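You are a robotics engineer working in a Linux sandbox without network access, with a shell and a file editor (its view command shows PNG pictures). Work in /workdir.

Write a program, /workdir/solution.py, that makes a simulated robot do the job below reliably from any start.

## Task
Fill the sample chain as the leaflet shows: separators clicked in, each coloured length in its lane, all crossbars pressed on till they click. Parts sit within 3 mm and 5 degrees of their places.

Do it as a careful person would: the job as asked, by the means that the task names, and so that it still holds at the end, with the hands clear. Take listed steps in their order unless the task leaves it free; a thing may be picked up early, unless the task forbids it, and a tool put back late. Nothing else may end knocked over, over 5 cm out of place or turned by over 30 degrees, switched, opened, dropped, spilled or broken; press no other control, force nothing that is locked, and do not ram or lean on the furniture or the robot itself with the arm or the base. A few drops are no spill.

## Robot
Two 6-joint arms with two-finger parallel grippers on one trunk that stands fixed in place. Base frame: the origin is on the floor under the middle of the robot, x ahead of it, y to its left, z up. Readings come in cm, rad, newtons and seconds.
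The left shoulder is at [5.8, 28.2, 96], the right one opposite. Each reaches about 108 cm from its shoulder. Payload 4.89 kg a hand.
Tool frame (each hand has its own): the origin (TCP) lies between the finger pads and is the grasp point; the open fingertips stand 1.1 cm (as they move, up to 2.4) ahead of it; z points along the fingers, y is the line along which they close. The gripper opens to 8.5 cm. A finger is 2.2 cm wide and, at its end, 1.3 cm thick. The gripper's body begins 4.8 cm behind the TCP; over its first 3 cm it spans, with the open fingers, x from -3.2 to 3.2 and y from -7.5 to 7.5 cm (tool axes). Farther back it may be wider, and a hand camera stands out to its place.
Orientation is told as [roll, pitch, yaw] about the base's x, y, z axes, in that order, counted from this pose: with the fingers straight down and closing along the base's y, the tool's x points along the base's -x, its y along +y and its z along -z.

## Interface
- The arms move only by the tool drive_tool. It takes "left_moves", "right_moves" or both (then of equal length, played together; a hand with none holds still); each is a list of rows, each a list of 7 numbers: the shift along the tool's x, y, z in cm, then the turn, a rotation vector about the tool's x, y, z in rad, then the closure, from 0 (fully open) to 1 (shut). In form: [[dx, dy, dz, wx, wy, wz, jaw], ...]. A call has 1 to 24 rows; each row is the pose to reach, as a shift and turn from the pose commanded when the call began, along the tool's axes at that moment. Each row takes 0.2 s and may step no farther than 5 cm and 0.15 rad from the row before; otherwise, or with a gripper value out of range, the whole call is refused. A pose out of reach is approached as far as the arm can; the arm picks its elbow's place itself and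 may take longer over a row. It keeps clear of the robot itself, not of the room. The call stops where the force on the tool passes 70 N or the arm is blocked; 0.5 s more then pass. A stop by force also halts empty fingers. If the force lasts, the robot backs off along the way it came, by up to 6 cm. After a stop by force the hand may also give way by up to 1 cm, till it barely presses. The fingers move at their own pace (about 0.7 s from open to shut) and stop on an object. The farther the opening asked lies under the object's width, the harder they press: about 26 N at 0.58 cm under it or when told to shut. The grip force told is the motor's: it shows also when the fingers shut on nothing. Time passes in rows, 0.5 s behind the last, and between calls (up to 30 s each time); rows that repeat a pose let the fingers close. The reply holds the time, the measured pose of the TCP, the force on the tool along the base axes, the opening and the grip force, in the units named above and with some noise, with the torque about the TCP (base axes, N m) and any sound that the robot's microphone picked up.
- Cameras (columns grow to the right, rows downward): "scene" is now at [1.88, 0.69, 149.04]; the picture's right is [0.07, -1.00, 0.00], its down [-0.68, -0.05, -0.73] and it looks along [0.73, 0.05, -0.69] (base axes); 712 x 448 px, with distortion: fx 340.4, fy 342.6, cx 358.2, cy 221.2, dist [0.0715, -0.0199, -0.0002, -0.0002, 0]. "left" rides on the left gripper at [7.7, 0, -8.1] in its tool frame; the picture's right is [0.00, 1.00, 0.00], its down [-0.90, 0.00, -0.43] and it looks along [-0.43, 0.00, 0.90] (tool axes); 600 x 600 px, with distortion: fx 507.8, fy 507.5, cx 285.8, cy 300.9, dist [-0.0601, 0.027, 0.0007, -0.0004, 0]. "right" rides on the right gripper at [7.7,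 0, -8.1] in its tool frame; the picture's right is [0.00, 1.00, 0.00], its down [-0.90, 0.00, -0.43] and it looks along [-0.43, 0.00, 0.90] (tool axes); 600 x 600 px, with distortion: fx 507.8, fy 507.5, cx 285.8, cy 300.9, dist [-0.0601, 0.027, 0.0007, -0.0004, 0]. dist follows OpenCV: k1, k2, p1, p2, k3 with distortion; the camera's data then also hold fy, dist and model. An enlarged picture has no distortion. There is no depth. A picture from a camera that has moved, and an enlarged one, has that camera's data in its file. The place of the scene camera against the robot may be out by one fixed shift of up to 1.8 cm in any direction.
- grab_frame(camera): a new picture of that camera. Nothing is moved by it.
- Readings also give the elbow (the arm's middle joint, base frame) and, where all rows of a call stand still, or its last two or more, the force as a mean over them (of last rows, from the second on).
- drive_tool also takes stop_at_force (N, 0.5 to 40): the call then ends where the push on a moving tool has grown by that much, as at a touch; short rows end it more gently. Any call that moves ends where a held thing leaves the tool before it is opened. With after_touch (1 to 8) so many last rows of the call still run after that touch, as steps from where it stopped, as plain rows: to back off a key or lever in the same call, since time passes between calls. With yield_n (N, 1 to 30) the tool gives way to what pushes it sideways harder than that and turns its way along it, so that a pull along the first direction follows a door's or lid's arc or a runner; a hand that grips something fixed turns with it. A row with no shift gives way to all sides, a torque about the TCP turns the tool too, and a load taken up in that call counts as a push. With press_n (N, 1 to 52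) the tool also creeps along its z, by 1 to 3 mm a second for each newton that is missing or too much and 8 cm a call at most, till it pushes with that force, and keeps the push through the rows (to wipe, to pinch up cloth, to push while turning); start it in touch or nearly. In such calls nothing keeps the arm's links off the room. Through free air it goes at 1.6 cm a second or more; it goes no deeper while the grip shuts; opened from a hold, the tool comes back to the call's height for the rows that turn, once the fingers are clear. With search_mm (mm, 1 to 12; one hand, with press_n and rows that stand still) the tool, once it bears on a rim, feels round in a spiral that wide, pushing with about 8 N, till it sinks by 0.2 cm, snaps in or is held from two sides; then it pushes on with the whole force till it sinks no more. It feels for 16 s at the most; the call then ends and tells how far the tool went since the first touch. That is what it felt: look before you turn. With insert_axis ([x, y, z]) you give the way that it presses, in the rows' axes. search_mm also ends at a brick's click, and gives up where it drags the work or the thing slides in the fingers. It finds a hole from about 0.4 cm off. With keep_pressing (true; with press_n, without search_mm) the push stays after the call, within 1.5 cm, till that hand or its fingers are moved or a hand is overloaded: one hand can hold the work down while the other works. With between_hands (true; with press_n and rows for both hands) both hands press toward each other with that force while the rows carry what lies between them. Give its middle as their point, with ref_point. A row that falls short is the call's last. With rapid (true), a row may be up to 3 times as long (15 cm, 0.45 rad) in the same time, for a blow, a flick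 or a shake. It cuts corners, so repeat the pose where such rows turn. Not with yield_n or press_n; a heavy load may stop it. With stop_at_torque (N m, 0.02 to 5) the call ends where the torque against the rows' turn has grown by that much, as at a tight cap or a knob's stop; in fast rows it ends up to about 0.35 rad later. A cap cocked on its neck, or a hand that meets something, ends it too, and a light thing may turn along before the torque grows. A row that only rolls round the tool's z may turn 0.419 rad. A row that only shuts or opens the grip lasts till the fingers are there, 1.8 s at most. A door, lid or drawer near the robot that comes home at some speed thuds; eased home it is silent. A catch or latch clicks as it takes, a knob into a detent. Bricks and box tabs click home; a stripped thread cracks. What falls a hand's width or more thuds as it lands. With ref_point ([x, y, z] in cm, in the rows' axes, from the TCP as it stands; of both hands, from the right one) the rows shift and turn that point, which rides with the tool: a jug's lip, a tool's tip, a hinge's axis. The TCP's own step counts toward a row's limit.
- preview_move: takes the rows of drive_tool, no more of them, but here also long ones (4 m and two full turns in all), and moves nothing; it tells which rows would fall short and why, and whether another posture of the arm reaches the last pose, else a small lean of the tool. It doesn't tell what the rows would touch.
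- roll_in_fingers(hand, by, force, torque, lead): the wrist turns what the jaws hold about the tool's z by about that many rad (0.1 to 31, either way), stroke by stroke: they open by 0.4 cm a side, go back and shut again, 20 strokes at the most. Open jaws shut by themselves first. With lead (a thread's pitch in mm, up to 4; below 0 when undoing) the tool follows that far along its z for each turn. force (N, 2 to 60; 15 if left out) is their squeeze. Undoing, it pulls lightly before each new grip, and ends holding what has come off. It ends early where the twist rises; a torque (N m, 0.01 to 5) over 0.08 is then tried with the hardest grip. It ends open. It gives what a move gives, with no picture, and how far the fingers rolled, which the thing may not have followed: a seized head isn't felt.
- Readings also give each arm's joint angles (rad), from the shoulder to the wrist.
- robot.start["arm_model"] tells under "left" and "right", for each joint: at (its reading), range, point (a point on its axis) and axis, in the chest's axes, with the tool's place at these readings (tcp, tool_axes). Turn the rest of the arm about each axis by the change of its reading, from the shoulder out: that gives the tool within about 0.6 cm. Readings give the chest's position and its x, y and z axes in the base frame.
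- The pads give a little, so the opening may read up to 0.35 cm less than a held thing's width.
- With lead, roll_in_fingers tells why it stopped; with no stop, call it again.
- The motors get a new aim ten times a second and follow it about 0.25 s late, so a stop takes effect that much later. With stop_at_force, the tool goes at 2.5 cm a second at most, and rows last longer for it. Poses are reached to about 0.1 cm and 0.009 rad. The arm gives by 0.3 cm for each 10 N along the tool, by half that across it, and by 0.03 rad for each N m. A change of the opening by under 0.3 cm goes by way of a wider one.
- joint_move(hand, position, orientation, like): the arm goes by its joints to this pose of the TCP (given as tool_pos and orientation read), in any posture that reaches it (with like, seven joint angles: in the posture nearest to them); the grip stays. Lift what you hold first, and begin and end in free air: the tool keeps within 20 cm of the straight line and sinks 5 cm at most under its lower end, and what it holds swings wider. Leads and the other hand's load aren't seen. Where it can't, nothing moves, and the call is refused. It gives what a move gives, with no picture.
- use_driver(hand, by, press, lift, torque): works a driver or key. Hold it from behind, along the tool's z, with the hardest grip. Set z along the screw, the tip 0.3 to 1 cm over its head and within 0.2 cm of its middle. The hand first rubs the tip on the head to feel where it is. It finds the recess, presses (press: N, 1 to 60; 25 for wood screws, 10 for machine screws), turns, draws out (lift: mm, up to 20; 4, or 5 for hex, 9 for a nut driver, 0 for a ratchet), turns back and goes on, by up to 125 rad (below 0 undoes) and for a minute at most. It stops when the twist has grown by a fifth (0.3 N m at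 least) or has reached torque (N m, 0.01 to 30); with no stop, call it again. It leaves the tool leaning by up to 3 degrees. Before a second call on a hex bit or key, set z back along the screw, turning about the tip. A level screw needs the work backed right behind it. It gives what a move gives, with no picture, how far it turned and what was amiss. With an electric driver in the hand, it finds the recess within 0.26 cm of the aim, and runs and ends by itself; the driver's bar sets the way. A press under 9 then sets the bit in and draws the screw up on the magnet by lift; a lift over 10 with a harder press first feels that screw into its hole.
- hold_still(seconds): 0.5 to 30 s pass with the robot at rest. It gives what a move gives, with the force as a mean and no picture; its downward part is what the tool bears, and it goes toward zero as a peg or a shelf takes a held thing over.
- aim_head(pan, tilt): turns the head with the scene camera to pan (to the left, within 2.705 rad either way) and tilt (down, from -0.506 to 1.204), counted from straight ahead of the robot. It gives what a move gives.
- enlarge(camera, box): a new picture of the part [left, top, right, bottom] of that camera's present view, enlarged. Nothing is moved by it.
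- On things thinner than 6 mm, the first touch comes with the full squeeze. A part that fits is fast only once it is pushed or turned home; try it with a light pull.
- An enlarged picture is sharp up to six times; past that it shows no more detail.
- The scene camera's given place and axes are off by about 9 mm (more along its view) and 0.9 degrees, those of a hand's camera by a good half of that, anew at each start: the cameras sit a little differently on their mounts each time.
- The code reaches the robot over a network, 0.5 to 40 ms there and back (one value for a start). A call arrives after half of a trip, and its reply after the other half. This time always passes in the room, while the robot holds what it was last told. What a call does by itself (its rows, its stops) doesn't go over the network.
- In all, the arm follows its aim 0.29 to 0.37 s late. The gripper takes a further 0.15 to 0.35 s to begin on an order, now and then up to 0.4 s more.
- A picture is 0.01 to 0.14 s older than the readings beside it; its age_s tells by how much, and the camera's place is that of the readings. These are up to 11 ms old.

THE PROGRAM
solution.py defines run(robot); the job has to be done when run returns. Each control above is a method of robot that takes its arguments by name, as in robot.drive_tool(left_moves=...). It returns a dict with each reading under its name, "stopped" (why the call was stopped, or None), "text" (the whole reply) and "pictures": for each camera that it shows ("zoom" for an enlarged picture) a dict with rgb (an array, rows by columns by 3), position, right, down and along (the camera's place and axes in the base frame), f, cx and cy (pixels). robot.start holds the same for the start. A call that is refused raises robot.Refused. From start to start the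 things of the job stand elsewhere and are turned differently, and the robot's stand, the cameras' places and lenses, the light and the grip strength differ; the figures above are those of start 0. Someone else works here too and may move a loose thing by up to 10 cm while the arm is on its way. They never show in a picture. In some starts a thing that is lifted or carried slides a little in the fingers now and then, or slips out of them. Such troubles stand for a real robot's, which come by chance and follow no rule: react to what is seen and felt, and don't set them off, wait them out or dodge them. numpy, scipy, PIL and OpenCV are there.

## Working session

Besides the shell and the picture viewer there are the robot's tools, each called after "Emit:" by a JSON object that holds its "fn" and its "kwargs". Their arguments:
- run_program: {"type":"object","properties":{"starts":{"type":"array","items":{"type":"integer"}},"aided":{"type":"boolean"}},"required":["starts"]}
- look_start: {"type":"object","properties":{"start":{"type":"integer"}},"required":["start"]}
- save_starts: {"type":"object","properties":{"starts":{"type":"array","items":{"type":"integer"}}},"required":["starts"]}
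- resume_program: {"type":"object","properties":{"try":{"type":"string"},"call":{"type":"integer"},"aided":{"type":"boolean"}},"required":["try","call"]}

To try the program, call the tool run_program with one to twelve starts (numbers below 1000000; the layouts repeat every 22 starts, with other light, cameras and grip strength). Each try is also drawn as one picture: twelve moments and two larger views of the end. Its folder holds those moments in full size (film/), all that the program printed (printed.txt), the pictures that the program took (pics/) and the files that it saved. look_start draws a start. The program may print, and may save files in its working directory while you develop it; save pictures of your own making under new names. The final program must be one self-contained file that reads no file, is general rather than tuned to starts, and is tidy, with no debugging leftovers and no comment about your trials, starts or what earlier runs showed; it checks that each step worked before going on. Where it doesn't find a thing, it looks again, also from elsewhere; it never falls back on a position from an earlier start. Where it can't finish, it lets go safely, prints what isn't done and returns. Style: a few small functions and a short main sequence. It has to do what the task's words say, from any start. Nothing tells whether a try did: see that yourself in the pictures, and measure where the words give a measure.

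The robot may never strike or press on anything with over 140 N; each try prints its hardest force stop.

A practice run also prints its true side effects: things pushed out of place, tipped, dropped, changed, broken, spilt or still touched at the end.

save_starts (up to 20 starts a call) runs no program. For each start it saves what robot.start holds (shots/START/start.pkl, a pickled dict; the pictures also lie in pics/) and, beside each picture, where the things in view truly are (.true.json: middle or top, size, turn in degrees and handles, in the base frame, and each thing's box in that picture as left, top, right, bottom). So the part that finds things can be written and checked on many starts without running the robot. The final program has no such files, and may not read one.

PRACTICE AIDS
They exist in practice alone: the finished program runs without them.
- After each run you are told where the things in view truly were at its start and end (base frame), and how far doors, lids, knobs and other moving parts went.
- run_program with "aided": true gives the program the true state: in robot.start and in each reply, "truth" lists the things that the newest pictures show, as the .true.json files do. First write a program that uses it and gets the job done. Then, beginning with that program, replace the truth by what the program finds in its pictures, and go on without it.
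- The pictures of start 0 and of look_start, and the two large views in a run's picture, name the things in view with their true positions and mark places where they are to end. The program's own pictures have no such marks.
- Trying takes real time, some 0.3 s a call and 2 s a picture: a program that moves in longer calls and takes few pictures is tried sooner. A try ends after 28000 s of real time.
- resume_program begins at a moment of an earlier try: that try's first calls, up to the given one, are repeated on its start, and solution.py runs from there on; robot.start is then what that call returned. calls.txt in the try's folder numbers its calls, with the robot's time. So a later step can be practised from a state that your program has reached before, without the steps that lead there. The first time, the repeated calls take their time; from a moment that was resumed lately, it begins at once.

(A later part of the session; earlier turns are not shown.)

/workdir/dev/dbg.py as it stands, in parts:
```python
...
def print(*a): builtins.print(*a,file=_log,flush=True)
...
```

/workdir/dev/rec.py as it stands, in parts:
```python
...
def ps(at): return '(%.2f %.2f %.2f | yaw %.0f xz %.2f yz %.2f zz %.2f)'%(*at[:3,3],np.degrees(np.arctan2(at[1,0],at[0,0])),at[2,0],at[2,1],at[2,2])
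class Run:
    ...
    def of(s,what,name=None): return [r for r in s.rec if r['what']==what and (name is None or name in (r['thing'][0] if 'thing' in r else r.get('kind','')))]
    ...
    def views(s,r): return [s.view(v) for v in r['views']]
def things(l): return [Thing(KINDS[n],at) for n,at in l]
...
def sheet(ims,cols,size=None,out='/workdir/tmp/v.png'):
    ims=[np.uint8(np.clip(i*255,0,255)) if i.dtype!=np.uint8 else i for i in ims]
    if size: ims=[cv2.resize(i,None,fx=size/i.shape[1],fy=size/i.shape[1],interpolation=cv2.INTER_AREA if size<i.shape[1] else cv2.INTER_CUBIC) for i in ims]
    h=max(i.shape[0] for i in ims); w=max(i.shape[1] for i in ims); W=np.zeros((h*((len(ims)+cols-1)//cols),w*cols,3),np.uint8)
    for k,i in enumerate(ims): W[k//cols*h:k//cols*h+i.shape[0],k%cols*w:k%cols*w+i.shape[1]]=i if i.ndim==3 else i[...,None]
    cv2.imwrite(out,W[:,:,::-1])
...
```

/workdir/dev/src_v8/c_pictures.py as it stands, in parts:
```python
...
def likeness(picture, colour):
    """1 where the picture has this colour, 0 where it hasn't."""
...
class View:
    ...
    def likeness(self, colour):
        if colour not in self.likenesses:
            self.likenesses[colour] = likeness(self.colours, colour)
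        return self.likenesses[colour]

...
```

Emit:
{"fn": "run_program", "kwargs": {"starts": [88,89,90,91,92,93,94,95,96,97,98], "aided": true}}

```text
start 88: the program ran to its end; ended at 2025 s after 892 calls; force stops 0; side effects: none; picture: runs/025_start88/film.png
truly, at the start (base frame, cm): orange servo cable sample middle [93.2, 15.4, 76.2], turned -79.0 degrees; blue air hose sample middle [102.2, 5.1, 76.0], turned -81.0 degrees; grey control cable sample middle [98.7, 4.5, 76.1], turned -81.0 degrees; green encoder cable sample middle [91.6, 3.4, 76.0], turned -81.0 degrees; separator middle [75.3, 37.9, 76.3], turned -120.0 degrees; separator middle [72.5, 33.1, 76.3], turned -120.0 degrees; separator middle [79.2, 35.7, 76.3], turned -120.0 degrees; separator middle [76.4, 30.8, 76.3], turned -120.0 degrees; separator middle [83.1, 33.4, 76.3], turned -120.0 degrees; separator middle [80.3, 28.6, 76.3], turned -120.0 degrees; crossbar middle [72.5, -27.4, 75.4], turned 19.0 degrees; crossbar middle [102.4, -27.1, 74.6], turned -120.0 degrees; crossbar middle [80.7, -27.0, 75.7], turned 33.0 degrees; crossbar middle [78.2, -8.1, 75.6], turned -2.0 degrees; crossbar middle [88.7, -25.7, 75.7], turned 27.0 degrees; separator stand middle [77.8, 33.2, 74.6], turned -120.0 degrees
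truly, at the end (base frame, cm): orange servo cable sample middle [74.7, 4.8, 76.4], turned -90.0 degrees; blue air hose sample middle [77.4, 5.0, 76.2], turned -91.0 degrees; grey control cable sample middle [79.6, 4.9, 76.3], turned -90.0 degrees; green encoder cable sample middle [82.4, 4.9, 76.2], turned -90.0 degrees; separator middle [78.5, 10.6, 76.7], turned -90.0 degrees; separator middle [75.9, -0.6, 76.7], turned -90.0 degrees; separator middle [81.1, 10.6, 76.7], turned -90.0 degrees; separator middle [81.1, -0.6, 76.7], turned -90.0 degrees; separator middle [78.5, -0.6, 76.7], turned -90.0 degrees; separator middle [75.9, 10.6, 76.7], turned 90.0 degrees; crossbar middle [78.5, 5.0, 78.4], turned 90.0 degrees; crossbar middle [78.5, -6.2, 78.4], turned -90.0 degrees; crossbar middle [78.5, 16.2, 78.4], turned 90.0 degrees; crossbar middle [78.5, -0.6, 78.4], turned -90.0 degrees; crossbar middle [78.5, 10.6, 78.4], turned 90.0 degrees
seated 15 calls 892 retries ['the crossbar slipped out.', 'the crossbar slipped out.', 'the separator slipped out.', 'the separator has been moved.', 'the green length has been moved.', 'the crossbar has been moved.']

start 89: the program ran to its end; ended at 1712 s after 772 calls; force stops 0; side effects: none; picture: runs/025_start89/film.png
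truly, at the start (base frame, cm): orange servo cable sample middle [90.5, -1.3, 76.2], turned -104.0 degrees; blue air hose sample middle [97.5, -3.1, 76.0], turned -104.0 degrees; grey control cable sample middle [94.0, -2.2, 76.1], turned -104.0 degrees; green encoder cable sample middle [87.0, -0.5, 76.0], turned -104.0 degrees; separator middle [81.5, 26.4, 76.3], turned -63.0 degrees; separator middle [84.0, 21.4, 76.3], turned -63.0 degrees; separator middle [85.5, 28.4, 76.3], turned -63.0 degrees; separator middle [88.0, 23.4, 76.3], turned -63.0 degrees; separator middle [89.5, 30.5, 76.3], turned -63.0 degrees; separator middle [92.0, 25.4, 76.3], turned -63.0 degrees; crossbar middle [78.7, -32.5, 75.7], turned -34.0 degrees; crossbar middle [84.7, -37.1, 75.7], turned 166.0 degrees; crossbar middle [64.2, -33.8, 74.6], turned -1.0 degrees; crossbar middle [95.3, -42.0, 75.7], turned 162.0 degrees; crossbar middle [95.0, -25.0, 74.6], turned -61.0 degrees; separator stand middle [86.7, 25.9, 74.6], turned -63.0 degrees
truly, at the end (base frame, cm): orange servo cable sample middle [69.5, -5.0, 76.4], turned 90.0 degrees; blue air hose sample middle [87.8, -4.4, 76.0], turned -104.0 degrees; grey control cable sample middle [74.7, -4.1, 76.3], turned -87.0 degrees; green encoder cable sample middle [87.0, -0.3, 76.0], turned -104.0 degrees; separator middle [70.9, -10.6, 76.7], turned -90.0 degrees; separator middle [70.9, 0.6, 76.7], turned -90.0 degrees; separator middle [73.5, -10.6, 76.7], turned -90.0 degrees; separator middle [73.5, 0.6, 76.7], turned -90.0 degrees; separator middle [76.1, -10.6, 76.7], turned -90.0 degrees; separator middle [76.1, 0.6, 76.7], turned -90.0 degrees; crossbar middle [79.9, -35.2, 75.6], turned -39.0 degrees; crossbar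 middle [64.2, -33.8, 74.6], turned -1.0 degrees; cable rest middle [92.3, -1.8, 75.0], turned -104.0 degrees; leaflet middle [114.8, 5.9, 87.3], turned -92.0 degrees; crossbar stand middle [81.3, -44.0, 74.9], turned -140.0 degrees; separator stand middle [86.7, 26.1, 74.6], turned -63.0 degrees
~~~~~~~~~~~~~~~~~~~^^^
  File "solution.py", line 1558, in run
    fill(bench)
    ~~~~^^^^^^^
  File "solution.py", line 1540, in fill
    advance(bench)
    ~~~~~~~^^^^^^^
  File "solution.py", line 1705, in advance
    return _advance(bench)
  File "solution.py", line 1599, in w
    pre=before(*a,**k) if before else None
        ~~~~~~^^^^^^^^
  File "solution.py", line 1637, in _adv
    if _S['fails']>_S.get('maxfail',6): raise RuntimeError('too many failures (dev)')
                                        ^^^^^^^^^^^^^^^^^^^^^^^^^^^^^^^^^^^^^^^^^^^^^
RuntimeError: too many failures (dev)

seated 8 calls 772 retries ['the separator has been moved.', 'the orange length slipped out.', "something is in the hand's way.", "something is in the hand's way.", "something is in the hand's way.", "something is in the hand's way."]

start 90: the program ran to its end; ended at 1685 s after 810 calls; force stops 0; side effects: none; picture: runs/025_start90/film.png
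truly, at the start (base frame, cm): orange servo cable sample middle [72.2, 0.0, 76.4], turned 93.0 degrees; blue air hose sample middle [96.1, 11.2, 76.0], turned -91.0 degrees; grey control cable sample middle [92.5, 11.2, 76.1], turned -91.0 degrees; green encoder cable sample middle [85.3, 11.3, 76.0], turned -91.0 degrees; separator middle [70.5, 35.0, 76.3], turned -86.0 degrees; separator middle [70.9, 29.4, 76.3], turned -86.0 degrees; separator middle [75.0, 35.3, 76.3], turned -86.0 degrees; separator middle [75.4, 29.7, 76.3], turned -86.0 degrees; separator middle [79.5, 35.6, 76.3], turned -86.0 degrees; separator middle [79.9, 30.0, 76.3], turned -86.0 degrees; crossbar middle [64.1, -15.3, 74.9], turned 176.0 degrees; crossbar middle [76.0, -29.3, 75.7], turned 170.0 degrees; crossbar middle [88.5, -37.5, 74.6], turned 135.0 degrees; crossbar middle [102.2, -23.9, 74.6], turned 110.0 degrees; crossbar middle [88.5, -22.8, 75.5], turned -19.0 degrees; separator stand middle [75.2, 32.5, 74.6], turned -86.0 degrees
truly, at the end (base frame, cm): orange servo cable sample middle [69.6, 4.9, 76.4], turned 90.0 degrees; blue air hose sample middle [72.2, 5.0, 76.2], turned -89.0 degrees; grey control cable sample middle [74.9, 5.0, 76.3], turned -90.0 degrees; green encoder cable sample middle [77.3, 5.0, 76.2], turned -91.0 degrees; separator middle [70.9, 10.6, 76.7], turned -90.0 degrees; separator middle [76.1, -0.6, 76.7], turned -90.0 degrees; separator middle [73.5, 10.6, 76.7], turned -90.0 degrees; separator middle [73.5, -0.6, 76.7], turned -90.0 degrees; separator middle [76.1, 10.6, 76.7], turned -90.0 degrees; separator middle [70.9, -0.6, 76.7], turned -90.0 degrees; crossbar middle [73.5, -6.2, 78.4], turned -90.0 degrees; crossbar middle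 [73.5, 10.6, 78.4], turned 90.0 degrees; crossbar middle [73.5, 16.2, 78.4], turned 90.0 degrees; crossbar middle [73.5, 5.0, 78.4], turned 90.0 degrees; crossbar middle [73.5, -0.6, 78.4], turned -90.0 degrees
seated 15 calls 810 retries ['the orange length slipped out.', 'the orange length slipped out.', 'the orange length slipped out.', "something is in the hand's way.", 'the separator has been moved.', 'the fingers missed the green length.']

start 91: the program ran to its end; ended at 2259 s after 927 calls; force stops 0; side effects: none; picture: runs/025_start91/film.png
truly, at the start (base frame, cm): orange servo cable sample middle [96.5, 15.6, 76.2], turned -99.0 degrees; blue air hose sample middle [103.6, 14.5, 76.0], turned -99.0 degrees; grey control cable sample middle [100.1, 15.1, 76.1], turned -99.0 degrees; green encoder cable sample middle [93.0, 16.1, 76.0], turned -99.0 degrees; separator middle [71.5, 40.6, 76.3], turned -99.0 degrees; separator middle [70.6, 35.1, 76.3], turned -99.0 degrees; separator middle [76.0, 39.8, 76.3], turned -99.0 degrees; separator middle [75.0, 34.3, 76.3], turned -99.0 degrees; separator middle [80.4, 39.1, 76.3], turned -99.0 degrees; separator middle [79.5, 33.6, 76.3], turned -99.0 degrees; crossbar middle [74.2, -14.7, 74.8], turned -101.0 degrees; crossbar middle [69.9, -37.3, 74.6], turned -153.0 degrees; crossbar middle [81.0, -35.9, 75.2], turned 155.0 degrees; crossbar middle [88.6, -21.0, 75.4], turned 155.0 degrees; crossbar middle [105.8, -10.5, 74.6], turned 3.0 degrees; separator stand middle [75.5, 37.1, 74.6], turned -99.0 degrees
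truly, at the end (base frame, cm): orange servo cable sample middle [96.5, 15.6, 76.2], turned -99.0 degrees; blue air hose sample middle [103.6, 14.5, 76.0], turned -99.0 degrees; grey control cable sample middle [100.1, 15.1, 76.1], turned -99.0 degrees; green encoder cable sample middle [93.0, 16.1, 76.0], turned -99.0 degrees; separator middle [71.5, 40.6, 76.3], turned -99.0 degrees; separator middle [78.5, -0.6, 76.7], turned -90.0 degrees; separator middle [76.0, 39.8, 76.3], turned -99.0 degrees; separator middle [81.1, -0.6, 76.7], turned -90.0 degrees; separator middle [76.8, 2.1, 75.3], turned -90.0 degrees; separator middle [78.8, 30.2, 74.6], turned -170.0 degrees; crossbar middle [74.2, -14.7, 74.8], turned -101.0 degrees; crossbar middle [69.9, -37.3, 74.6], turned -153.0 degrees; crossbar middle [81.0, -35.9, 75.2], turned 155.0 degrees; crossbar middle [88.6, -21.0, 75.4], turned 155.0 degrees; crossbar middle [105.8, -10.5, 74.6], turned 3.0 degrees
seated 2 calls 927 retries ['the separator slipped out.', 'the separator slipped out.', 'the separator slipped out.', 'the fingers missed the separator.', 'the fingers missed the separator.', 'the fingers missed the separator.']

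start 92: the program ran to its end; ended at 2859 s after 1223 calls; force stops 0; side effects: none; picture: runs/025_start92/film.png
truly, at the start (base frame, cm): orange servo cable sample middle [88.2, 7.5, 76.2], turned -89.0 degrees; blue air hose sample middle [95.4, 7.6, 76.0], turned -89.0 degrees; grey control cable sample middle [100.8, -0.4, 74.7], turned -91.0 degrees; green encoder cable sample middle [84.6, 7.4, 76.0], turned -89.0 degrees; separator middle [67.3, 41.3, 76.3], turned -87.0 degrees; separator middle [67.7, 35.7, 76.3], turned -87.0 degrees; separator middle [71.8, 41.5, 76.3], turned -87.0 degrees; separator middle [72.1, 35.9, 76.3], turned -87.0 degrees; separator middle [76.3, 41.8, 76.3], turned -87.0 degrees; separator middle [76.6, 36.2, 76.3], turned -87.0 degrees; crossbar middle [67.6, -13.6, 75.2], turned 107.0 degrees; crossbar middle [81.9, -37.2, 74.6], turned 149.0 degrees; crossbar middle [64.4, -25.8, 74.6], turned -25.0 degrees; crossbar middle [88.1, -18.2, 74.6], turned -110.0 degrees; crossbar middle [97.4, -34.4, 74.6], turned 150.0 degrees; separator stand middle [72.0, 38.7, 74.6], turned -87.0 degrees
truly, at the end (base frame, cm): orange servo cable sample middle [69.5, 4.9, 76.4], turned -90.0 degrees; blue air hose sample middle [72.2, 5.0, 76.2], turned -90.0 degrees; grey control cable sample middle [74.8, 5.0, 76.3], turned -90.0 degrees; green encoder cable sample middle [77.3, 5.0, 76.2], turned -90.0 degrees; separator middle [70.9, 10.6, 76.7], turned -90.0 degrees; separator middle [70.9, -0.6, 76.7], turned -90.0 degrees; separator middle [73.5, 10.6, 76.7], turned -90.0 degrees; separator middle [73.5, -0.6, 76.7], turned -90.0 degrees; separator middle [76.1, 10.6, 76.7], turned -90.0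 degrees; separator middle [76.1, -0.6, 76.7], turned -90.0 degrees; crossbar middle [73.5, -0.6, 78.4], turned 90.0 degrees; crossbar middle [73.5, -6.2, 78.4], turned -90.0 degrees; crossbar middle [73.5, 10.6, 78.4], turned 90.0 degrees; crossbar middle [73.5, 5.0, 78.4], turned -90.0 degrees; crossbar middle [73.5, 16.2, 78.4], turned 90.0 degrees; separator stand middle [72.0, 38.7, 74.6], turned -87.0 degrees
seated 15 calls 1223 retries ['the separator has been moved.', 'the orange length has been moved.', "something is in the hand's way.", 'the fingers missed the grey length.', 'the crossbar has been moved.', 'the grey length has been moved.']

start 93: the program ran to its end; ended at 2104 s after 832 calls; force stops 0; side effects: none; picture: runs/025_start93/film.png
truly, at the start (base frame, cm): orange servo cable sample middle [91.5, -2.4, 76.2], turned -93.0 degrees; blue air hose sample middle [98.7, -5.3, 76.0], turned -93.0 degrees; grey control cable sample middle [95.1, -5.2, 76.1], turned -93.0 degrees; green encoder cable sample middle [87.9, -4.8, 76.0], turned -93.0 degrees; separator middle [75.6, 25.6, 76.3], turned -105.0 degrees; separator middle [74.2, 20.2, 76.3], turned -105.0 degrees; separator middle [80.0, 24.5, 76.3], turned -105.0 degrees; separator middle [78.6, 19.1, 76.3], turned -105.0 degrees; separator middle [84.3, 23.4, 76.3], turned -105.0 degrees; separator middle [82.9, 18.0, 76.3], turned -105.0 degrees; crossbar middle [73.1, -43.3, 75.5], turned 144.0 degrees; crossbar middle [71.0, -13.4, 75.6], turned -13.0 degrees; crossbar middle [93.7, -33.0, 74.6], turned 34.0 degrees; crossbar middle [84.0, -37.4, 75.7], turned 5.0 degrees; crossbar middle [63.7, -32.7, 74.6], turned 11.0 degrees; separator stand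 middle [79.3, 21.8, 74.6], turned -105.0 degrees
truly, at the end (base frame, cm): orange servo cable sample middle [69.6, -5.0, 76.4], turned -90.0 degrees; blue air hose sample middle [72.2, -5.1, 76.2], turned -90.0 degrees; grey control cable sample middle [74.8, -5.1, 76.3], turned -91.0 degrees; green encoder cable sample middle [77.4, -4.9, 76.2], turned -90.0 degrees; separator middle [70.9, 0.6, 76.7], turned -90.0 degrees; separator middle [70.9, -10.6, 76.7], turned -90.0 degrees; separator middle [73.5, 0.6, 76.7], turned -90.0 degrees; separator middle [73.5, -10.6, 76.7], turned -90.0 degrees; separator middle [76.1, 0.6, 76.7], turned -90.0 degrees; separator middle [76.1, -10.6, 76.7], turned -90.0 degrees; crossbar middle [73.5, 6.2, 78.4], turned -90.0 degrees; crossbar middle [73.5, 0.6, 78.4], turned -90.0 degrees; crossbar middle [73.5, -16.2, 78.4], turned 90.0 degrees; crossbar middle [73.5, -5.0, 78.4], turned 90.0 degrees; crossbar middle [73.5, -10.6, 78.4], turned 90.0 degrees
seated 15 calls 832 retries ['the separator has been moved.', 'the crossbar has been moved.']

start 94: the program ran to its end; ended at 1509 s after 719 calls; force stops 0; side effects: none; picture: runs/025_start94/film.png
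truly, at the start (base frame, cm): orange servo cable sample middle [95.4, -12.1, 76.2], turned -86.0 degrees; blue air hose sample middle [102.6, -11.6, 76.0], turned -86.0 degrees; grey control cable sample middle [99.0, -11.8, 76.1], turned -86.0 degrees; green encoder cable sample middle [91.8, -12.3, 76.0], turned -86.0 degrees; separator middle [78.7, 17.9, 76.3], turned -72.0 degrees; separator middle [80.4, 12.6, 76.3], turned -72.0 degrees; separator middle [83.0, 19.3, 76.3], turned -72.0 degrees; separator middle [84.7, 13.9, 76.3], turned -72.0 degrees; separator middle [87.3, 20.6, 76.3], turned -72.0 degrees; separator middle [89.0, 15.3, 76.3], turned -72.0 degrees; crossbar middle [77.9, -45.8, 75.7], turned 175.0 degrees; crossbar middle [83.4, -38.5, 75.7], turned 179.0 degrees; crossbar middle [79.8, -22.8, 75.6], turned 0.0 degrees; crossbar middle [72.2, -30.4, 75.2], turned 133.0 degrees; crossbar middle [103.7, -43.6, 74.6], turned 19.0 degrees; separator stand middle [83.8, 16.6, 74.6], turned -72.0 degrees
truly, at the end (base frame, cm): orange servo cable sample middle [74.5, -10.0, 76.4], turned -89.0 degrees; blue air hose sample middle [77.1, -10.1, 76.2], turned -91.0 degrees; grey control cable sample middle [79.8, -10.1, 76.3], turned -90.0 degrees; green encoder cable sample middle [82.5, -9.9, 76.2], turned -91.0 degrees; separator middle [81.1, -4.4, 76.7], turned -90.0 degrees; separator middle [81.1, -15.6, 76.7], turned -90.0 degrees; separator middle [75.9, -15.6, 76.7], turned -90.0 degrees; separator middle [75.9, -4.4, 76.7], turned -90.0 degrees; separator middle [78.5, -15.6, 76.7], turned -90.0 degrees; separator middle [78.5, -4.4, 76.7], turned -90.0 degrees; crossbar middle [78.5, -15.6, 78.4], turned -90.0 degrees;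 crossbar middle [78.5, -10.0, 78.4], turned -90.0 degrees; crossbar middle [78.5, -4.4, 78.4], turned -90.0 degrees; crossbar middle [78.5, -21.2, 78.4], turned 90.0 degrees; crossbar middle [78.5, 1.2, 78.4], turned 90.0 degrees
seated 15 calls 719 retries ['the separator has been moved.', 'the crossbar has been moved.']

start 95: the program ran to its end; ended at 4032 s after 1674 calls; force stops 0; side effects: none; picture: runs/025_start95/film.png
truly, at the start (base frame, cm): orange servo cable sample middle [92.8, 13.6, 76.2], turned -91.0 degrees; blue air hose sample middle [100.0, 13.5, 76.0], turned -91.0 degrees; grey control cable sample middle [96.4, 13.6, 76.1], turned -91.0 degrees; green encoder cable sample middle [89.2, 13.7, 76.0], turned -91.0 degrees; separator middle [69.8, 48.4, 76.3], turned -56.0 degrees; separator middle [73.0, 43.8, 76.3], turned -56.0 degrees; separator middle [73.5, 50.9, 76.3], turned -56.0 degrees; separator middle [76.7, 46.3, 76.3], turned -56.0 degrees; separator middle [77.3, 53.5, 76.3], turned -56.0 degrees; separator middle [80.4, 48.8, 76.3], turned -56.0 degrees; crossbar middle [95.8, -10.7, 74.6], turned -151.0 degrees; crossbar middle [61.5, -6.4, 74.6], turned -5.0 degrees; crossbar middle [81.9, -23.1, 75.7], turned 177.0 degrees; crossbar middle [74.4, -4.5, 75.2], turned -108.0 degrees; crossbar middle [102.3, -20.2, 74.6], turned -92.0 degrees; crossbar stand middle [77.9, -19.2, 74.9], turned -90.0 degrees
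truly, at the end (base frame, cm): orange servo cable sample middle [69.6, 15.0, 76.4], turned -90.0 degrees; blue air hose sample middle [72.1, 15.0, 76.2], turned -90.0 degrees; grey control cable sample middle [74.7, 15.0, 76.3], turned -90.0 degrees; green encoder cable sample middle [77.3, 15.0, 76.2], turned -91.0 degrees; separator middle [70.9, 9.4, 76.7], turned -90.0 degrees; separator middle [70.9, 20.6, 76.7], turned -90.0 degrees; separator middle [73.5, 9.4, 76.7], turned -90.0 degrees; separator middle [73.5, 20.6, 76.7], turned -90.0 degrees; separator middle [76.1, 9.4, 76.7], turned -90.0 degrees; separator middle [76.1, 20.6, 76.7], turned -90.0 degrees; crossbar middle [95.8, -10.7, 74.6], turned -151.0 degrees; crossbar middle [61.5, -6.4, 74.6], turned -5.0 degrees; crossbar middle [73.5, 20.6, 78.4], turned -90.0 degrees; crossbar middle [73.5, 9.4, 78.4], turned -90.0 degrees; crossbar middle [76.6, -7.0, 74.6], turned -90.0 degrees; crossbar stand middle [77.9, -19.2, 74.9], turned -90.0 degrees
~~~~~~~~~~~~~~~~~~~^^^
  File "solution.py", line 1558, in run
    fill(bench)
    ~~~~^^^^^^^
  File "solution.py", line 1540, in fill
    advance(bench)
    ~~~~~~~^^^^^^^
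  File "solution.py", line 1705, in advance
    return _advance(bench)
  File "solution.py", line 1599, in w
    pre=before(*a,**k) if before else None
        ~~~~~~^^^^^^^^
  File "solution.py", line 1637, in _adv
    if _S['fails']>_S.get('maxfail',6): raise RuntimeError('too many failures (dev)')
                                        ^^^^^^^^^^^^^^^^^^^^^^^^^^^^^^^^^^^^^^^^^^^^^
RuntimeError: too many failures (dev)

seated 9 calls 1674 retries ['the separator has been moved.', 'no grey length could be found or reached.', 'the grey length has been moved.', 'the fingers missed the grey length.', 'the fingers missed the grey length.', 'the grey length has been moved.']

start 96: the program ran to its end; ended at 1539 s after 708 calls; force stops 0; side effects: none; picture: runs/025_start96/film.png
truly, at the start (base frame, cm): orange servo cable sample middle [90.3, 1.5, 76.2], turned -104.0 degrees; blue air hose sample middle [97.3, -0.2, 76.0], turned -104.0 degrees; grey control cable sample middle [93.8, 0.6, 76.1], turned -104.0 degrees; green encoder cable sample middle [86.8, 2.3, 76.0], turned -104.0 degrees; separator middle [69.7, 37.4, 76.3], turned -103.0 degrees; separator middle [68.4, 31.9, 76.3], turned -103.0 degrees; separator middle [74.1, 36.4, 76.3], turned -103.0 degrees; separator middle [72.8, 30.9, 76.3], turned -103.0 degrees; separator middle [78.4, 35.4, 76.3], turned -103.0 degrees; separator middle [77.2, 29.9, 76.3], turned -103.0 degrees; crossbar middle [65.8, -24.8, 74.9], turned 91.0 degrees; crossbar middle [98.0, -25.8, 74.6], turned -126.0 degrees; crossbar middle [71.9, -30.1, 75.1], turned -102.0 degrees; crossbar middle [86.1, -41.7, 74.6], turned -113.0 degrees; crossbar middle [87.5, -29.9, 75.7], turned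 -1.0 degrees; crossbar stand middle [78.5, -29.7, 74.9], turned -91.0 degrees
truly, at the end (base frame, cm): orange servo cable sample middle [69.5, 0.0, 76.4], turned -90.0 degrees; blue air hose sample middle [72.2, -0.1, 76.2], turned -90.0 degrees; grey control cable sample middle [74.8, -0.1, 76.3], turned -89.0 degrees; green encoder cable sample middle [77.4, 0.0, 76.2], turned -89.0 degrees; separator middle [70.9, 5.6, 76.7], turned -90.0 degrees; separator middle [70.9, -5.6, 76.7], turned -91.0 degrees; separator middle [73.5, 5.6, 76.7], turned -90.0 degrees; separator middle [73.5, -5.6, 76.7], turned -90.0 degrees; separator middle [76.1, 5.6, 76.7], turned -90.0 degrees; separator middle [76.1, -5.6, 76.7], turned -90.0 degrees; crossbar middle [73.5, 5.6, 78.4], turned 90.0 degrees; crossbar middle [73.5, 11.2, 78.4], turned -90.0 degrees; crossbar middle [73.5, -11.2, 78.4], turned -90.0 degrees; crossbar middle [73.5, -5.6, 78.4], turned -90.0 degrees; crossbar middle [73.5, 0.0, 78.4], turned 90.0 degrees
seated 15 calls 708 retries ['the separator has been moved.', 'the grey length slipped out.', 'the fingers missed the grey length.', 'the fingers missed the grey length.', 'the crossbar has been moved.']

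start 97: the program ran to its end; ended at 1538 s after 703 calls; force stops 0; side effects: none; picture: runs/025_start97/film.png
truly, at the start (base frame, cm): orange servo cable sample middle [90.6, 19.8, 76.2], turned -97.0 degrees; blue air hose sample middle [97.7, 19.0, 76.0], turned -97.0 degrees; grey control cable sample middle [94.2, 19.4, 76.1], turned -97.0 degrees; green encoder cable sample middle [87.0, 20.3, 76.0], turned -97.0 degrees; separator middle [69.0, 37.5, 76.3], turned -85.0 degrees; separator middle [69.5, 31.9, 76.3], turned -85.0 degrees; separator middle [73.5, 37.9, 76.3], turned -85.0 degrees; separator middle [74.0, 32.4, 76.3], turned -85.0 degrees; separator middle [78.0, 38.4, 76.3], turned -85.0 degrees; separator middle [78.5, 32.8, 76.3], turned -85.0 degrees; crossbar middle [67.1, -12.4, 74.6], turned -119.0 degrees; crossbar middle [69.9, -25.2, 75.7], turned -13.0 degrees; crossbar middle [76.5, -3.4, 75.6], turned -174.0 degrees; crossbar middle [94.7, -30.3, 74.6], turned -155.0 degrees; crossbar middle [94.7, -10.7, 74.6], turned 74.0 degrees; separator stand middle [73.8, 35.1, 74.6], turned -85.0 degrees
truly, at the end (base frame, cm): orange servo cable sample middle [69.6, 9.9, 76.4], turned -90.0 degrees; blue air hose sample middle [72.3, 10.0, 76.2], turned -90.0 degrees; grey control cable sample middle [74.8, 10.0, 76.3], turned -91.0 degrees; green encoder cable sample middle [77.5, 10.0, 76.2], turned -90.0 degrees; separator middle [70.9, 15.6, 76.7], turned -90.0 degrees; separator middle [76.1, 4.4, 76.7], turned -90.0 degrees; separator middle [73.5, 15.6, 76.7], turned -90.0 degrees; separator middle [73.5, 4.4, 76.7], turned -90.0 degrees; separator middle [76.1, 15.6, 76.7], turned -90.0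 degrees; separator middle [70.9, 4.4, 76.7], turned -90.0 degrees; crossbar middle [73.5, -1.2, 78.4], turned 90.0 degrees; crossbar middle [73.5, 10.0, 78.4], turned -90.0 degrees; crossbar middle [73.5, 4.4, 78.4], turned 90.0 degrees; crossbar middle [73.5, 15.6, 78.4], turned -90.0 degrees; crossbar middle [73.5, 21.2, 78.4], turned 90.0 degrees
seated 15 calls 703 retries ['the separator has been moved.', 'the green length has been moved.', 'the crossbar has been moved.']

start 98: the program ran to its end; ended at 1617 s after 712 calls; force stops 0; side effects: none; picture: runs/025_start98/film.png
truly, at the start (base frame, cm): orange servo cable sample middle [73.8, -0.2, 76.4], turned 76.0 degrees; blue air hose sample middle [98.1, 3.2, 76.0], turned -87.0 degrees; grey control cable sample middle [94.5, 3.0, 76.1], turned -87.0 degrees; green encoder cable sample middle [87.3, 2.6, 76.0], turned -87.0 degrees; separator middle [66.8, 27.4, 76.3], turned -70.0 degrees; separator middle [68.7, 22.1, 76.3], turned -70.0 degrees; separator middle [71.0, 28.9, 76.3], turned -70.0 degrees; separator middle [72.9, 23.7, 76.3], turned -70.0 degrees; separator middle [75.2, 30.5, 76.3], turned -70.0 degrees; separator middle [77.1, 25.2, 76.3], turned -70.0 degrees; crossbar middle [64.5, -10.0, 75.2], turned 168.0 degrees; crossbar middle [66.7, -26.5, 74.6], turned -91.0 degrees; crossbar middle [104.0, -34.0, 74.6], turned -108.0 degrees; crossbar middle [84.5, -35.0, 75.7], turned 0.0 degrees; crossbar middle [64.7, -37.1, 74.6], turned -143.0 degrees; separator stand middle [72.0, 26.3, 74.6], turned -70.0 degrees
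truly, at the end (base frame, cm): orange servo cable sample middle [69.6, -5.0, 76.4], turned 90.0 degrees; blue air hose sample middle [72.3, -5.0, 76.2], turned -90.0 degrees; grey control cable sample middle [74.7, -5.0, 76.3], turned -90.0 degrees; green encoder cable sample middle [77.4, -5.0, 76.2], turned -89.0 degrees; separator middle [70.9, -10.6, 76.7], turned -90.0 degrees; separator middle [70.9, 0.6, 76.7], turned -90.0 degrees; separator middle [73.5, -10.6, 76.7], turned -90.0 degrees; separator middle [73.5, 0.6, 76.7], turned -90.0 degrees; separator middle [76.1, -10.6, 76.7], turned -90.0 degrees; separator middle [76.1, 0.6, 76.7], turned -90.0 degrees; crossbar middle [73.5, 6.2, 78.4], turned -90.0 degrees; crossbar middle [73.5, -16.2, 78.4], turned 90.0 degrees; crossbar middle [73.5, -5.0, 78.4], turned -90.0 degrees; crossbar middle [73.5, 0.6, 78.4], turned 90.0 degrees; crossbar middle [73.5, -10.6, 78.4], turned -90.0 degrees
seated 15 calls 712 retries ['the separator has been moved.', 'the grey length has been moved.', 'the crossbar has been moved.']
```

```bash
cd /workdir; grep -n "MOVED\|forced" runs/025_start89/log.txt | cut -c1-200; n=$(grep ADVANCE runs/025_start89/log.txt | grep -m1 'seated 6' | cut -d' ' -f1 | tr -d '#'); python3 tmp/lg.py 025_start89 $n 560 v | cut -c1-420
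```

```text
81:MOVED (belief) stand (13.23 30.94 0.60 | yaw 27 xz -0.00 yz -0.00 zz 1.00) -> (11.98 36.25 0.60 | yaw 14 xz -0.00 yz -0.00 zz 1.00)
125:Trying again: forced drop of blue length row 4 of 8 at [ 2.17 -1.16  9.37].
161:MOVED (belief) green length (13.56 4.46 2.01 | yaw 76 xz 0.00 yz 0.00 zz 1.00) -> (21.64 2.42 2.68 | yaw 72 xz 0.00 yz 0.00 zz 1.00)
fit 0.98 [0.08 -0.06 0.05] 
#266 PICK right grey length cost 1.67 open 2.3 toolz [0.24 0.15 -0.96]  -> (1.30 0.00 3.00 | 90 zz 1.00) bite 1.25  tooly [-0.95 0.23 -0.2] #272 grip w 1.39 f 34 tool [19.61 0.49 4.16]  
#285 Mr grey length sup 0.90 (1.33 0.03 2.30 | yaw 90 xz 0.00 yz 0.00 zz 1.00) err [0.02 0.04 -0.] t 22 fit 1.00 [0.12 0.09 -0.02] 
#287 PICK right blue length cost 2.15 open 2.6 toolz [0.42 0.1 -0.9]  -> (-1.30 0.00 3.80 | 90 zz 1.00) bite 1.15  tooly [-0.89 0.22 -0.39] #293 r  at [23.04 0.73 3.82] load None F [0.9 0. 0.2] w 2.57 None  4 (right hand): the force on the tool chang #294 grip w 1.14 f 34 tool [23.02 0.74 3.84]  
Trying again: forced drop of blue length row 4 of 8 at [2.17 -1.16 9.37]. 
#310 Mr blue length sup 1.00 (14.29 0.47 2.05 | yaw 76 xz 0.00 yz 0.00 zz 1.00) err [-0.01 0.05 0.05] t 67 
#317 Mr grey length sup 0.70 (1.32 0.02 2.28 | yaw 90 xz 0.00 yz -0.00 zz 1.00) err [0.02 0.03 -0.02] t 22 fit 0.98 [-0.02 0.05 0.04] 
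#319 PICK right orange length cost 11.98 open 2.1 toolz [-0.25 0.47 -0.85]  -> (-3.00 -38.00 0.80 | -90 zz 1.00) bite 0.88  tooly [-0.89 0.22 0.39] #325 r  at [14.56 -10.14 4.32] load None F [0.2 0.3 1.3] w 2.11 None  5 (right hand): the force on the tool ch #326 grip w 1.56 f 34 tool [14.57 -10.16 4.37]  #327 put_down 
Trying again: the orange length slipped out. 
#343 Mr orange length sup 0.99 (12.16 -24.90 1.39 | yaw 145 xz 0.04 yz 0.00 zz 1.00) err [-0.01 0.06 -0.01] t 138 fit 1.00 [-0.05 0.02 -0.01] 
#345 PICK right orange length cost 3.15 open 3.0 toolz [-0.14 -0.14 -0.98]  -> (-3.90 0.00 5.20 | 90 zz 1.00) bite 0.90  tooly [-0.56 -0.8 0.2] #351 grip w 1.60 f 34 tool [10.83 -23.49 3.74]  
#365 Mr orange length sup 0.95 (-4.02 0.02 2.38 | yaw 90 xz 0.00 yz -0.00 zz 1.00) err [-0.02 0.01 -0.02] t 158 MOVED (belief) green length (13.56 4.46 2.01 | yaw 76 xz 0.00 yz 0.00 zz 1.00) -> (21.64 2.42 2.68 | yaw 72 xz 0.00 yz 0.00 zz 1.00) 
#373 Mr blue length sup 1.00 (14.31 0.49 1.99 | yaw 76 xz -0.00 yz 0.00 zz 1.00) err [0. -0.03 -0.01] t 76 fit 1.00 [0.05 -0.04 -0.01] 
#375 PICK right blue length cost 1.27 open 2.6 toolz [0.19 -0.05 -0.98]  -> (-1.30 0.00 3.80 | 90 zz 1.00) bite 1.15  tooly [-0.95 0.23 -0.2] #380 r  at [13.74 0.67 5.34] load None F [-0.1 -0.1 0.6] w 2.63 None  3 (right hand): the force on the tool ch 
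Trying again: something is in the hand's way. 
#394 Mr blue length sup 1.00 (14.30 0.49 2.00 | yaw 76 xz 0.00 yz 0.00 zz 1.00) err [-0. -0.03 -0.] t 76 
#402 Mr rack sup 0.65 (18.85 3.33 0.40 | yaw 76 xz -0.00 yz -0.00 zz 1.00) err [0.03 0.23 0.05] t 0 fit 1.00 [0.03 -0.04 -0.] 
#404 PICK right blue length cost 1.27 open 2.6 toolz [0.19 -0.05 -0.98]  -> (-1.30 0.00 3.80 | 90 zz 1.00) bite 1.15  tooly [-0.95 0.23 -0.2] #409 r  at [13.65 0.61 5.35] load None F [-0.8 -0.1 0.7] w 2.58 None  3 (right hand): the force on the tool ch 
Trying again: something is in the hand's way. 
#423 Mr blue length sup 1.00 (14.32 0.50 1.98 | yaw 76 xz -0.00 yz 0.00 zz 1.00) err [0.01 -0.02 -0.02] t 75 
#431 Mr rack sup 0.63 (18.84 3.31 0.40 | yaw 76 xz 0.00 yz -0.00 zz 1.00) err [0.01 0.21 0.05] t 0 fit 1.00 [0.06 -0.03 -0.02] 
#433 PICK right blue length cost 1.27 open 2.6 toolz [0.19 -0.05 -0.98]  -> (-1.30 0.00 3.80 | 90 zz 1.00) bite 1.15  tooly [-0.95 0.23 -0.2] #438 r  at [13.77 0.72 5.33] load None F [0.2 0.5 1.1] w 2.61 None  4 (right hand): the force on the tool chan 
Trying again: something is in the hand's way. 
#451 Mr blue length sup 1.00 (14.32 0.48 1.99 | yaw 76 xz 0.00 yz 0.00 zz 1.00) err [0.02 -0.04 -0.01] t 75 
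#459 Mr rack sup 0.63 (18.84 3.31 0.40 | yaw 76 xz 0.00 yz -0.00 zz 1.00) err [0.02 0.21 0.05] t 0 fit 1.00 [0.05 -0.05 -0.01] 
#461 PICK right blue length cost 1.27 open 2.6 toolz [0.19 -0.05 -0.98]  -> (-1.30 0.00 3.80 | 90 zz 1.00) bite 1.15  tooly [-0.95 0.23 -0.2] #466 r  at [13.61 0.63 5.36] load None F [-0.4 1.6 1.1] w 2.65 None  3 (right hand): the force on the tool cha 
Trying again: something is in the hand's way. 
#480 Mr blue length sup 1.00 (14.31 0.51 1.99 | yaw 76 xz 0.00 yz 0.00 zz 1.00) err [0.01 -0.02 -0.01] t 75 
#488 Mr rack sup 0.65 (18.85 3.29 0.40 | yaw 76 xz 0.00 yz -0.00 zz 1.00) err [0.03 0.2 0.05] t 0 fit 1.00 [0.04 -0.02 -0.01] 
#490 PICK right blue length cost 1.27 open 2.6 toolz [0.19 -0.05 -0.98]  -> (-1.30 0.00 3.80 | 90 zz 1.00) bite 1.15  tooly [-0.95 0.23 -0.2] #495 r  at [13.7 0.61 5.34] load None F [-0.8 0.6 0.3] w 2.63 None  3 (right hand): the force on the tool chan 
Trying again: something is in the hand's way. 
#509 Mr blue length sup 1.00 (14.32 0.50 1.99 | yaw 76 xz 0.00 yz 0.00 zz 1.00) err [0.01 -0.03 -0.01] t 75 
#517 Mr rack sup 0.64 (18.84 3.32 0.40 | yaw 76 xz 0.00 yz -0.00 zz 1.00) err [0.02 0.22 0.05] t 0 fit 1.00 [0.05 -0.03 -0.01] 
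#519 PICK right blue length cost 1.27 open 2.6 toolz [0.19 -0.05 -0.98]  -> (-1.30 0.00 3.80 | 90 zz 1.00) bite 1.15  tooly [-0.95 0.23 -0.2] #522 r  at [13.73 0.64 5.36] load None F [0.4 0.6 0.2] w 2.64 None  3 (right hand): the force on the tool chan 
Trying again: something is in the hand's way. 
#536 Mr blue length sup 1.00 (14.31 0.49 2.02 | yaw 76 xz 0.00 yz 0.00 zz 1.00) err [0. -0.03 0.02] t 75 
#544 Mr rack sup 0.59 (18.84 3.33 0.40 | yaw 76 xz 0.00 yz -0.00 zz 1.00) err [0.02 0.23 0.05] t 0 fit 1.00 [0.03 -0.03 0.02] 
#546 PICK right blue length cost 1.27 open 2.6 toolz [0.19 -0.05 -0.98]  -> (-1.30 0.00 3.80 | 90 zz 1.00) bite 1.15  tooly [-0.95 0.23 -0.2] #551 r  at [13.76 0.62 5.35] load None F [0.5 -0.4 1.8] w 2.56 None  4 (right hand): the force on the tool cha 
Trying again: something is in the hand's way. 
```

```bash
cd /workdir && grep -n "MOVED\|Trying" runs/025_start95/log.txt | cut -c1-160; n=$(grep ADVANCE runs/025_start95/log.txt | grep -m1 'seated 6' | cut -d' ' -f1 | tr -d '#'); python3 tmp/lg.py 025_start95 $n 900 | cut -c1-380
```

```text
66:MOVED (belief) stand (1.55 33.63 0.60 | yaw 34 xz 0.00 yz -0.00 zz 1.00) -> (2.74 39.49 0.60 | yaw 37 xz 0.00 yz -0.00 zz 1.00)
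76:Trying again: the separator has been moved.
162:Trying again: forced drop of blue length row 2 of 9 at [12.34  0.35  9.39].
207:MOVED (belief) blue length (21.21 -0.92 2.23 | yaw 89 xz -0.00 yz 0.00 zz 1.00) -> (21.68 -3.94 2.68 | yaw 95 xz 0.00 yz 0.00 zz 1.00)
238:Trying again: forced drop of crossbar row 12 of 14 at [-1.54  0.1   9.54].
296:Trying again: no grey length could be found or reached.
314:Trying again: the grey length has been moved.
340:Trying again: the fingers missed the grey length.
375:Trying again: the fingers missed the grey length.
399:Trying again: the grey length has been moved.
441:Trying again: no grey length could be found or reached.
474:Trying again: no grey length could be found or reached.
502:Trying again: the grey length has been moved.
544:Trying again: no grey length could be found or reached.
579:Trying again: no grey length could be found or reached.
600:Trying again: the grey length has been moved.
633:Trying again: the fingers missed the grey length.
685:Trying again: the fingers missed the grey length.
709:Trying again: the grey length has been moved.
fit 0.71 [0.08 -0.09 0.16] 
#273 PICK left grey length cost 1.47 open 2.3 toolz [0.2 0. -0.98]  -> (1.30 0.00 3.00 | 90 zz 1.00) bite 1.25  tooly [0.98 -0.02 0.2] #279 grip w 1.40 f 20 tool [22.57 -0.4 4.05]  
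#294 Ml grey length sup 0.80 (1.49 0.05 2.34 | yaw 90 xz 0.00 yz 0.00 zz 1.00) err [0.06 -0.04 0.04] t 22 
#294 DRAG left grey length at (1.64 8.41 5.43 | yaw 180 xz 0.00 yz 0.00 zz -1.00) by [-0.37 -0.05 0.] #307 M- 
The grey length is not where it was. #316 M- 
#323 Ml grey length sup 0.37 (1.29 12.05 2.28 | yaw 90 xz -0.00 yz 0.00 zz 1.00) err [0.16 11.97 -0.02] t 0 #330 M- #339 M- 
#351 Ml grey length sup 0.32 (38.33 2.81 5.61 | yaw 84 xz 0.13 yz 0.00 zz 0.99) err [37.2 2.73 3.31] t 0 #358 M- #365 M- #372 M- 
#393 Ml grey length sup 0.60 (1.21 0.06 2.28 | yaw 90 xz -0.00 yz 0.00 zz 1.00) err [0.08 -0.03 -0.02] t 0 fit 1.00 [0.12 -0.01 0.04] 
#395 PICK left blue length cost 1.94 open 2.6 toolz [0.39 -0.01 -0.92]  -> (-1.30 0.00 3.80 | 90 zz 1.00) bite 1.15  tooly [0.92 -0.01 0.39] #402 grip w 1.18 f 20 tool [25.9 -0.38 3.52]  
Trying again: forced drop of blue length row 2 of 9 at [12.34 0.35 9.39]. 
#417 Ml blue length sup 1.00 (21.21 -0.92 2.23 | yaw 89 xz -0.00 yz 0.00 zz 1.00) err [0.08 -0.05 0.03] t 92 
#424 Ml green length sup 0.99 (15.73 -1.25 2.12 | yaw 89 xz 0.00 yz 0.00 zz 1.00) err [0.1 -0.06 0.12] t 0 
#430 Ml rack sup 0.61 (21.12 -1.31 0.40 | yaw 89 xz -0.00 yz -0.00 zz 1.00) err [0.09 -0.04 0.05] t 0 fit 1.00 [0.09 -0.06 0.12] 
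#433 PICK left green length cost 2.75 open 2.1 toolz [0. 0. -1.]  -> (3.90 0.00 5.90 | 90 zz 1.00) bite 1.15  tooly [1. -0.01 -0.] #439 grip w 1.16 f 20 tool [15.73 -0.21 3.95]  
#454 Ml green length sup 0.94 (4.07 0.08 2.18 | yaw 89 xz -0.00 yz -0.00 zz 1.00) err [0.04 -0.01 -0.02] t 0 
#454 DRAG left green length at (3.68 8.42 5.17 | yaw 180 xz 0.00 yz 0.00 zz -1.00) by [-0.35 -0.08 0.] 
#467 Ml green length sup 0.94 (3.85 0.05 2.18 | yaw 89 xz -0.00 yz 0.00 zz 1.00) err [0.12 -0.04 -0.02] t 23 fit 0.86 [0.08 -0.03 0.11] 
#469 PICK left orange length cost 3.36 open 2.5 toolz [0.39 0. -0.92]  -> (-3.90 0.00 5.20 | 90 zz 1.00) bite 0.90  tooly [0.92 -0.01 0.39] #476 grip w 1.55 f 21 tool [18.43 -0.27 4.29]  
#491 Ml orange length sup 0.97 (-3.61 0.04 2.38 | yaw 90 xz 0.00 yz -0.00 zz 1.00) err [0.06 -0.03 -0.02] t 23 
#491 DRAG left orange length at (-3.16 -8.39 5.57 | yaw 180 xz 0.00 yz 0.00 zz -1.00) by [-0.57 -0.04 0.] 
#505 Ml orange length sup 0.84 (-3.95 0.03 2.38 | yaw 90 xz 0.00 yz 0.00 zz 1.00) err [0.02 -0.04 -0.02] t 0 MOVED (belief) blue length (21.21 -0.92 2.23 | yaw 89 xz -0.00 yz 0.00 zz 1.00) -> (21.68 -3.94 2.68 | yaw 95 xz 0.00 yz 0.00 zz 1.00) 
#511 Ml blue length sup 1.00 (21.21 -0.93 2.28 | yaw 89 xz 0.00 yz 0.00 zz 1.00) err [0.07 -0.05 0.18] t 81 
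#517 Ml blue length sup 1.00 (21.20 -0.93 2.24 | yaw 89 xz 0.00 yz 0.00 zz 1.00) err [0.07 -0.06 0.14] t 81 fit 1.00 [0.1 -0.06 0.14] 
#520 PICK left blue length cost 1.34 open 2.6 toolz [0.2 -0. -0.98]  -> (-1.30 0.00 3.80 | 90 zz 1.00) bite 1.15  tooly [0.98 -0.01 0.2] #523 grip w 1.18 f 20 tool [20.85 0.1 4.]  
#538 Ml blue length sup 0.99 (-1.17 0.06 2.18 | yaw 90 xz 0.00 yz -0.00 zz 1.00) err [0.1 -0.02 -0.02] t 90 
#546 Ml crossbar sup 0.77 (0.92 21.93 1.27 | yaw 0 xz 0.00 yz 0.00 zz 1.00) err [0.04 -0.06 0.02] t 0 fit 0.89 [0.08 -0.02 0.02] 
#548 PICK left crossbar cost 0.32 open 3.4 toolz [-0.2 -0. -0.98]  -> (0.00 -5.60 5.00 | 0 zz 1.00) bite 0.90  tooly [-0.01 1. 0.] #554 grip w 1.99 f 19 tool [2.24 21.96 2.96]  #557 gauge fit crossbar sup 0.84 step [-0. -0.03 -0.01 -0. -0. 0.] T:err [0.11 -0.06 -0.03] yaw -90.0 tilt 0 #562 press SNAP fit 0.88 [0.03 -0.08 -0.07] 
#567 PICK right crossbar cost 0.65 open 3.4 toolz [0. 0. -1.]  -> (0.00 5.60 5.00 | 180 zz 1.00) bite 0.75  tooly [1. -0.05 0.] #572 grip w 1.97 f 20 tool [8.55 -37.37 4.32]  #575 gauge fit crossbar sup 0.58 step [0.01 -0.08 0.06 -0. -0.01 -0.] T:err [0.02 0.11 -0.01] yaw -90.0 tilt 1 #581 press SNAP fit 0.98 [0.09 0.04 0.02] 
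#585 PICK right crossbar cost 1.24 open 3.4 toolz [0.39 -0.01 -0.92]  -> (0.00 0.00 5.00 | 180 zz 1.00) bite 0.90  tooly [0.03 1. -0.] #591 grip w 2.02 f 20 tool [27.43 -35.13 3.05]  
Trying again: forced drop of crossbar row 12 of 14 at [-1.54 0.1 9.54]. 
#608 Ml blue length sup 0.94 (-1.40 0.07 2.24 | yaw 90 xz -0.00 yz 0.00 zz 1.00) err [0.07 -0. 0.04] t 61 #615 M- #623 M- #631 M- 
#638 Ml orange length sup 0.99 (-3.89 0.07 2.63 | yaw 90 xz 0.00 yz 0.00 zz 1.00) err [0.08 0. 0.23] t 0 
#646 Ml crossbar sup 0.51 (3.53 -2.40 5.15 | yaw -5 xz 0.31 yz 0.00 zz 0.95) err [0.09 -0.1 0.03] t 18 #659 M- 
#666 Ml grey length sup 0.37 (-3.85 3.98 7.05 | yaw 91 xz -0.02 yz 0.00 zz 1.00) err [-4.98 3.9 4.75] t 0 #673 M- #679 M- #701 M- #708 M- 
#715 Ml grey length sup 0.32 (37.75 -0.23 5.26 | yaw 81 xz 0.05 yz 0.00 zz 1.00) err [36.62 -0.32 2.96] t 0 #724 M- 
#732 Mr crossbar sup 0.56 (3.53 -2.39 5.13 | yaw -5 xz 0.32 yz 0.00 zz 0.95) err [0.01 -0.02 0.01] t 18 fit 0.55 [0.02 0.03 0.01] 
#734 PICK right crossbar cost 0.72 open 3.4 toolz [0.12 -0.01 -0.99]  -> (3.00 -22.00 1.30 | 0 zz 1.00) bite 0.89  tooly [0.08 1. 0.] #740 grip w 2.00 f 20 tool [5.61 -2.56 7.64]  #741 put_down 
Trying again: no grey length could be found or reached. 
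#761 Ml grey length sup 0.60 (1.24 -0.62 4.29 | yaw 90 xz 0.00 yz 0.00 zz 1.00) err [0.11 -0.7 1.99] t 0 
#771 Mr crossbar sup 0.82 (3.11 -21.92 1.27 | yaw 180 xz -0.00 yz 0.00 zz 1.00) err [-0.05 0.07 0.02] t 0 
#780 Ml grey length sup 0.60 (1.23 -1.06 4.68 | yaw 90 xz -0.01 yz 0.00 zz 1.00) err [0.1 -1.15 2.38] t 0 fit 0.24 [-0.03 -1.15 2.38] 
Trying again: the grey length has been moved. 
#796 Ml blue length sup 1.00 (-1.36 0.07 2.26 | yaw 90 xz -0.00 yz 0.00 zz 1.00) err [0.11 -0.01 0.06] t 67 
#803 Ml grey length sup 0.61 (1.20 0.25 4.07 | yaw 90 xz 0.01 yz 0.00 zz 1.00) err [0.07 0.16 1.77] t 0 
#810 Ml green length sup 0.98 (3.81 0.07 2.33 | yaw 89 xz -0.00 yz 0.00 zz 1.00) err [0.08 -0.02 0.13] t 23 fit 0.34 [0. 0.17 1.77] 
#812 PICK left grey length cost 0.84 open 2.8 toolz [0. 0.01 -1.]  -> (1.30 0.00 3.60 | 90 zz 1.00) bite 1.25  tooly [1. -0.01 -0.] #818 grip w 0.00 f 16 tool [1.14 0.17 6.01]  
Trying again: the fingers missed the grey length. 
#831 Ml blue length sup 0.99 (-1.34 0.08 2.31 | yaw 90 xz -0.00 yz 0.00 zz 1.00) err [0.13 -0. 0.11] t 67 #838 M- #847 M- 
#855 Ml green length sup 0.98 (3.83 0.06 2.29 | yaw 89 xz -0.00 yz 0.00 zz 1.00) err [0.1 -0.02 0.09] t 23 #867 M- #874 M- 
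#881 Ml grey length sup 0.63 (1.26 0.28 4.08 | yaw 90 xz 0.01 yz 0.00 zz 1.00) err [0.13 0.2 1.78] t 0 fit 0.34 [0.09 0.2 1.78] 
#883 PICK left grey length cost 0.88 open 2.8 toolz [0. 0.01 -1.]  -> (1.30 0.00 3.60 | 90 zz 1.00) bite 1.25  tooly [1. -0.02 -0.] #886 grip w 0.00 f 14 tool [1.23 1.29 5.98]  
Trying again: the fingers missed the grey length. 
#900 Ml blue length sup 1.00 (-1.36 0.07 2.26 | yaw 90 xz -0.00 yz 0.00 zz 1.00) err [0.11 -0. 0.06] t 67 
```

```bash
cd /workdir && cat > tmp/g1.py <<'E'
exec(open('/workdir/dev/rec.py').read()); cv2.setNumThreads(1)
R=Run(sys.argv[1]); ims=[]
for r in R.of('measure'):
    if r['n'] in map(int,sys.argv[2:]):
        V=R.views(r); th=things([r['thing']])[0]; O=things(r['others'])
        print(r['n'],th.kind.name,ps(th.at),'->',r['result'][0],ps(r['result'][1]))
        ims+=[v.rgb for v in V]; ims+=[v.likeness(th.kind.colour) for v in V]
sheet(ims,3,600)
E
python3 tmp/g1.py 025_start95 307
```

```text
307 grey length (1.30 0.04 2.39 | yaw 90 xz 0.00 yz 0.00 zz 1.00) -> 0.0 (1.21 0.00 1.37 | yaw 90 xz -0.06 yz 0.00 zz 1.00)
```

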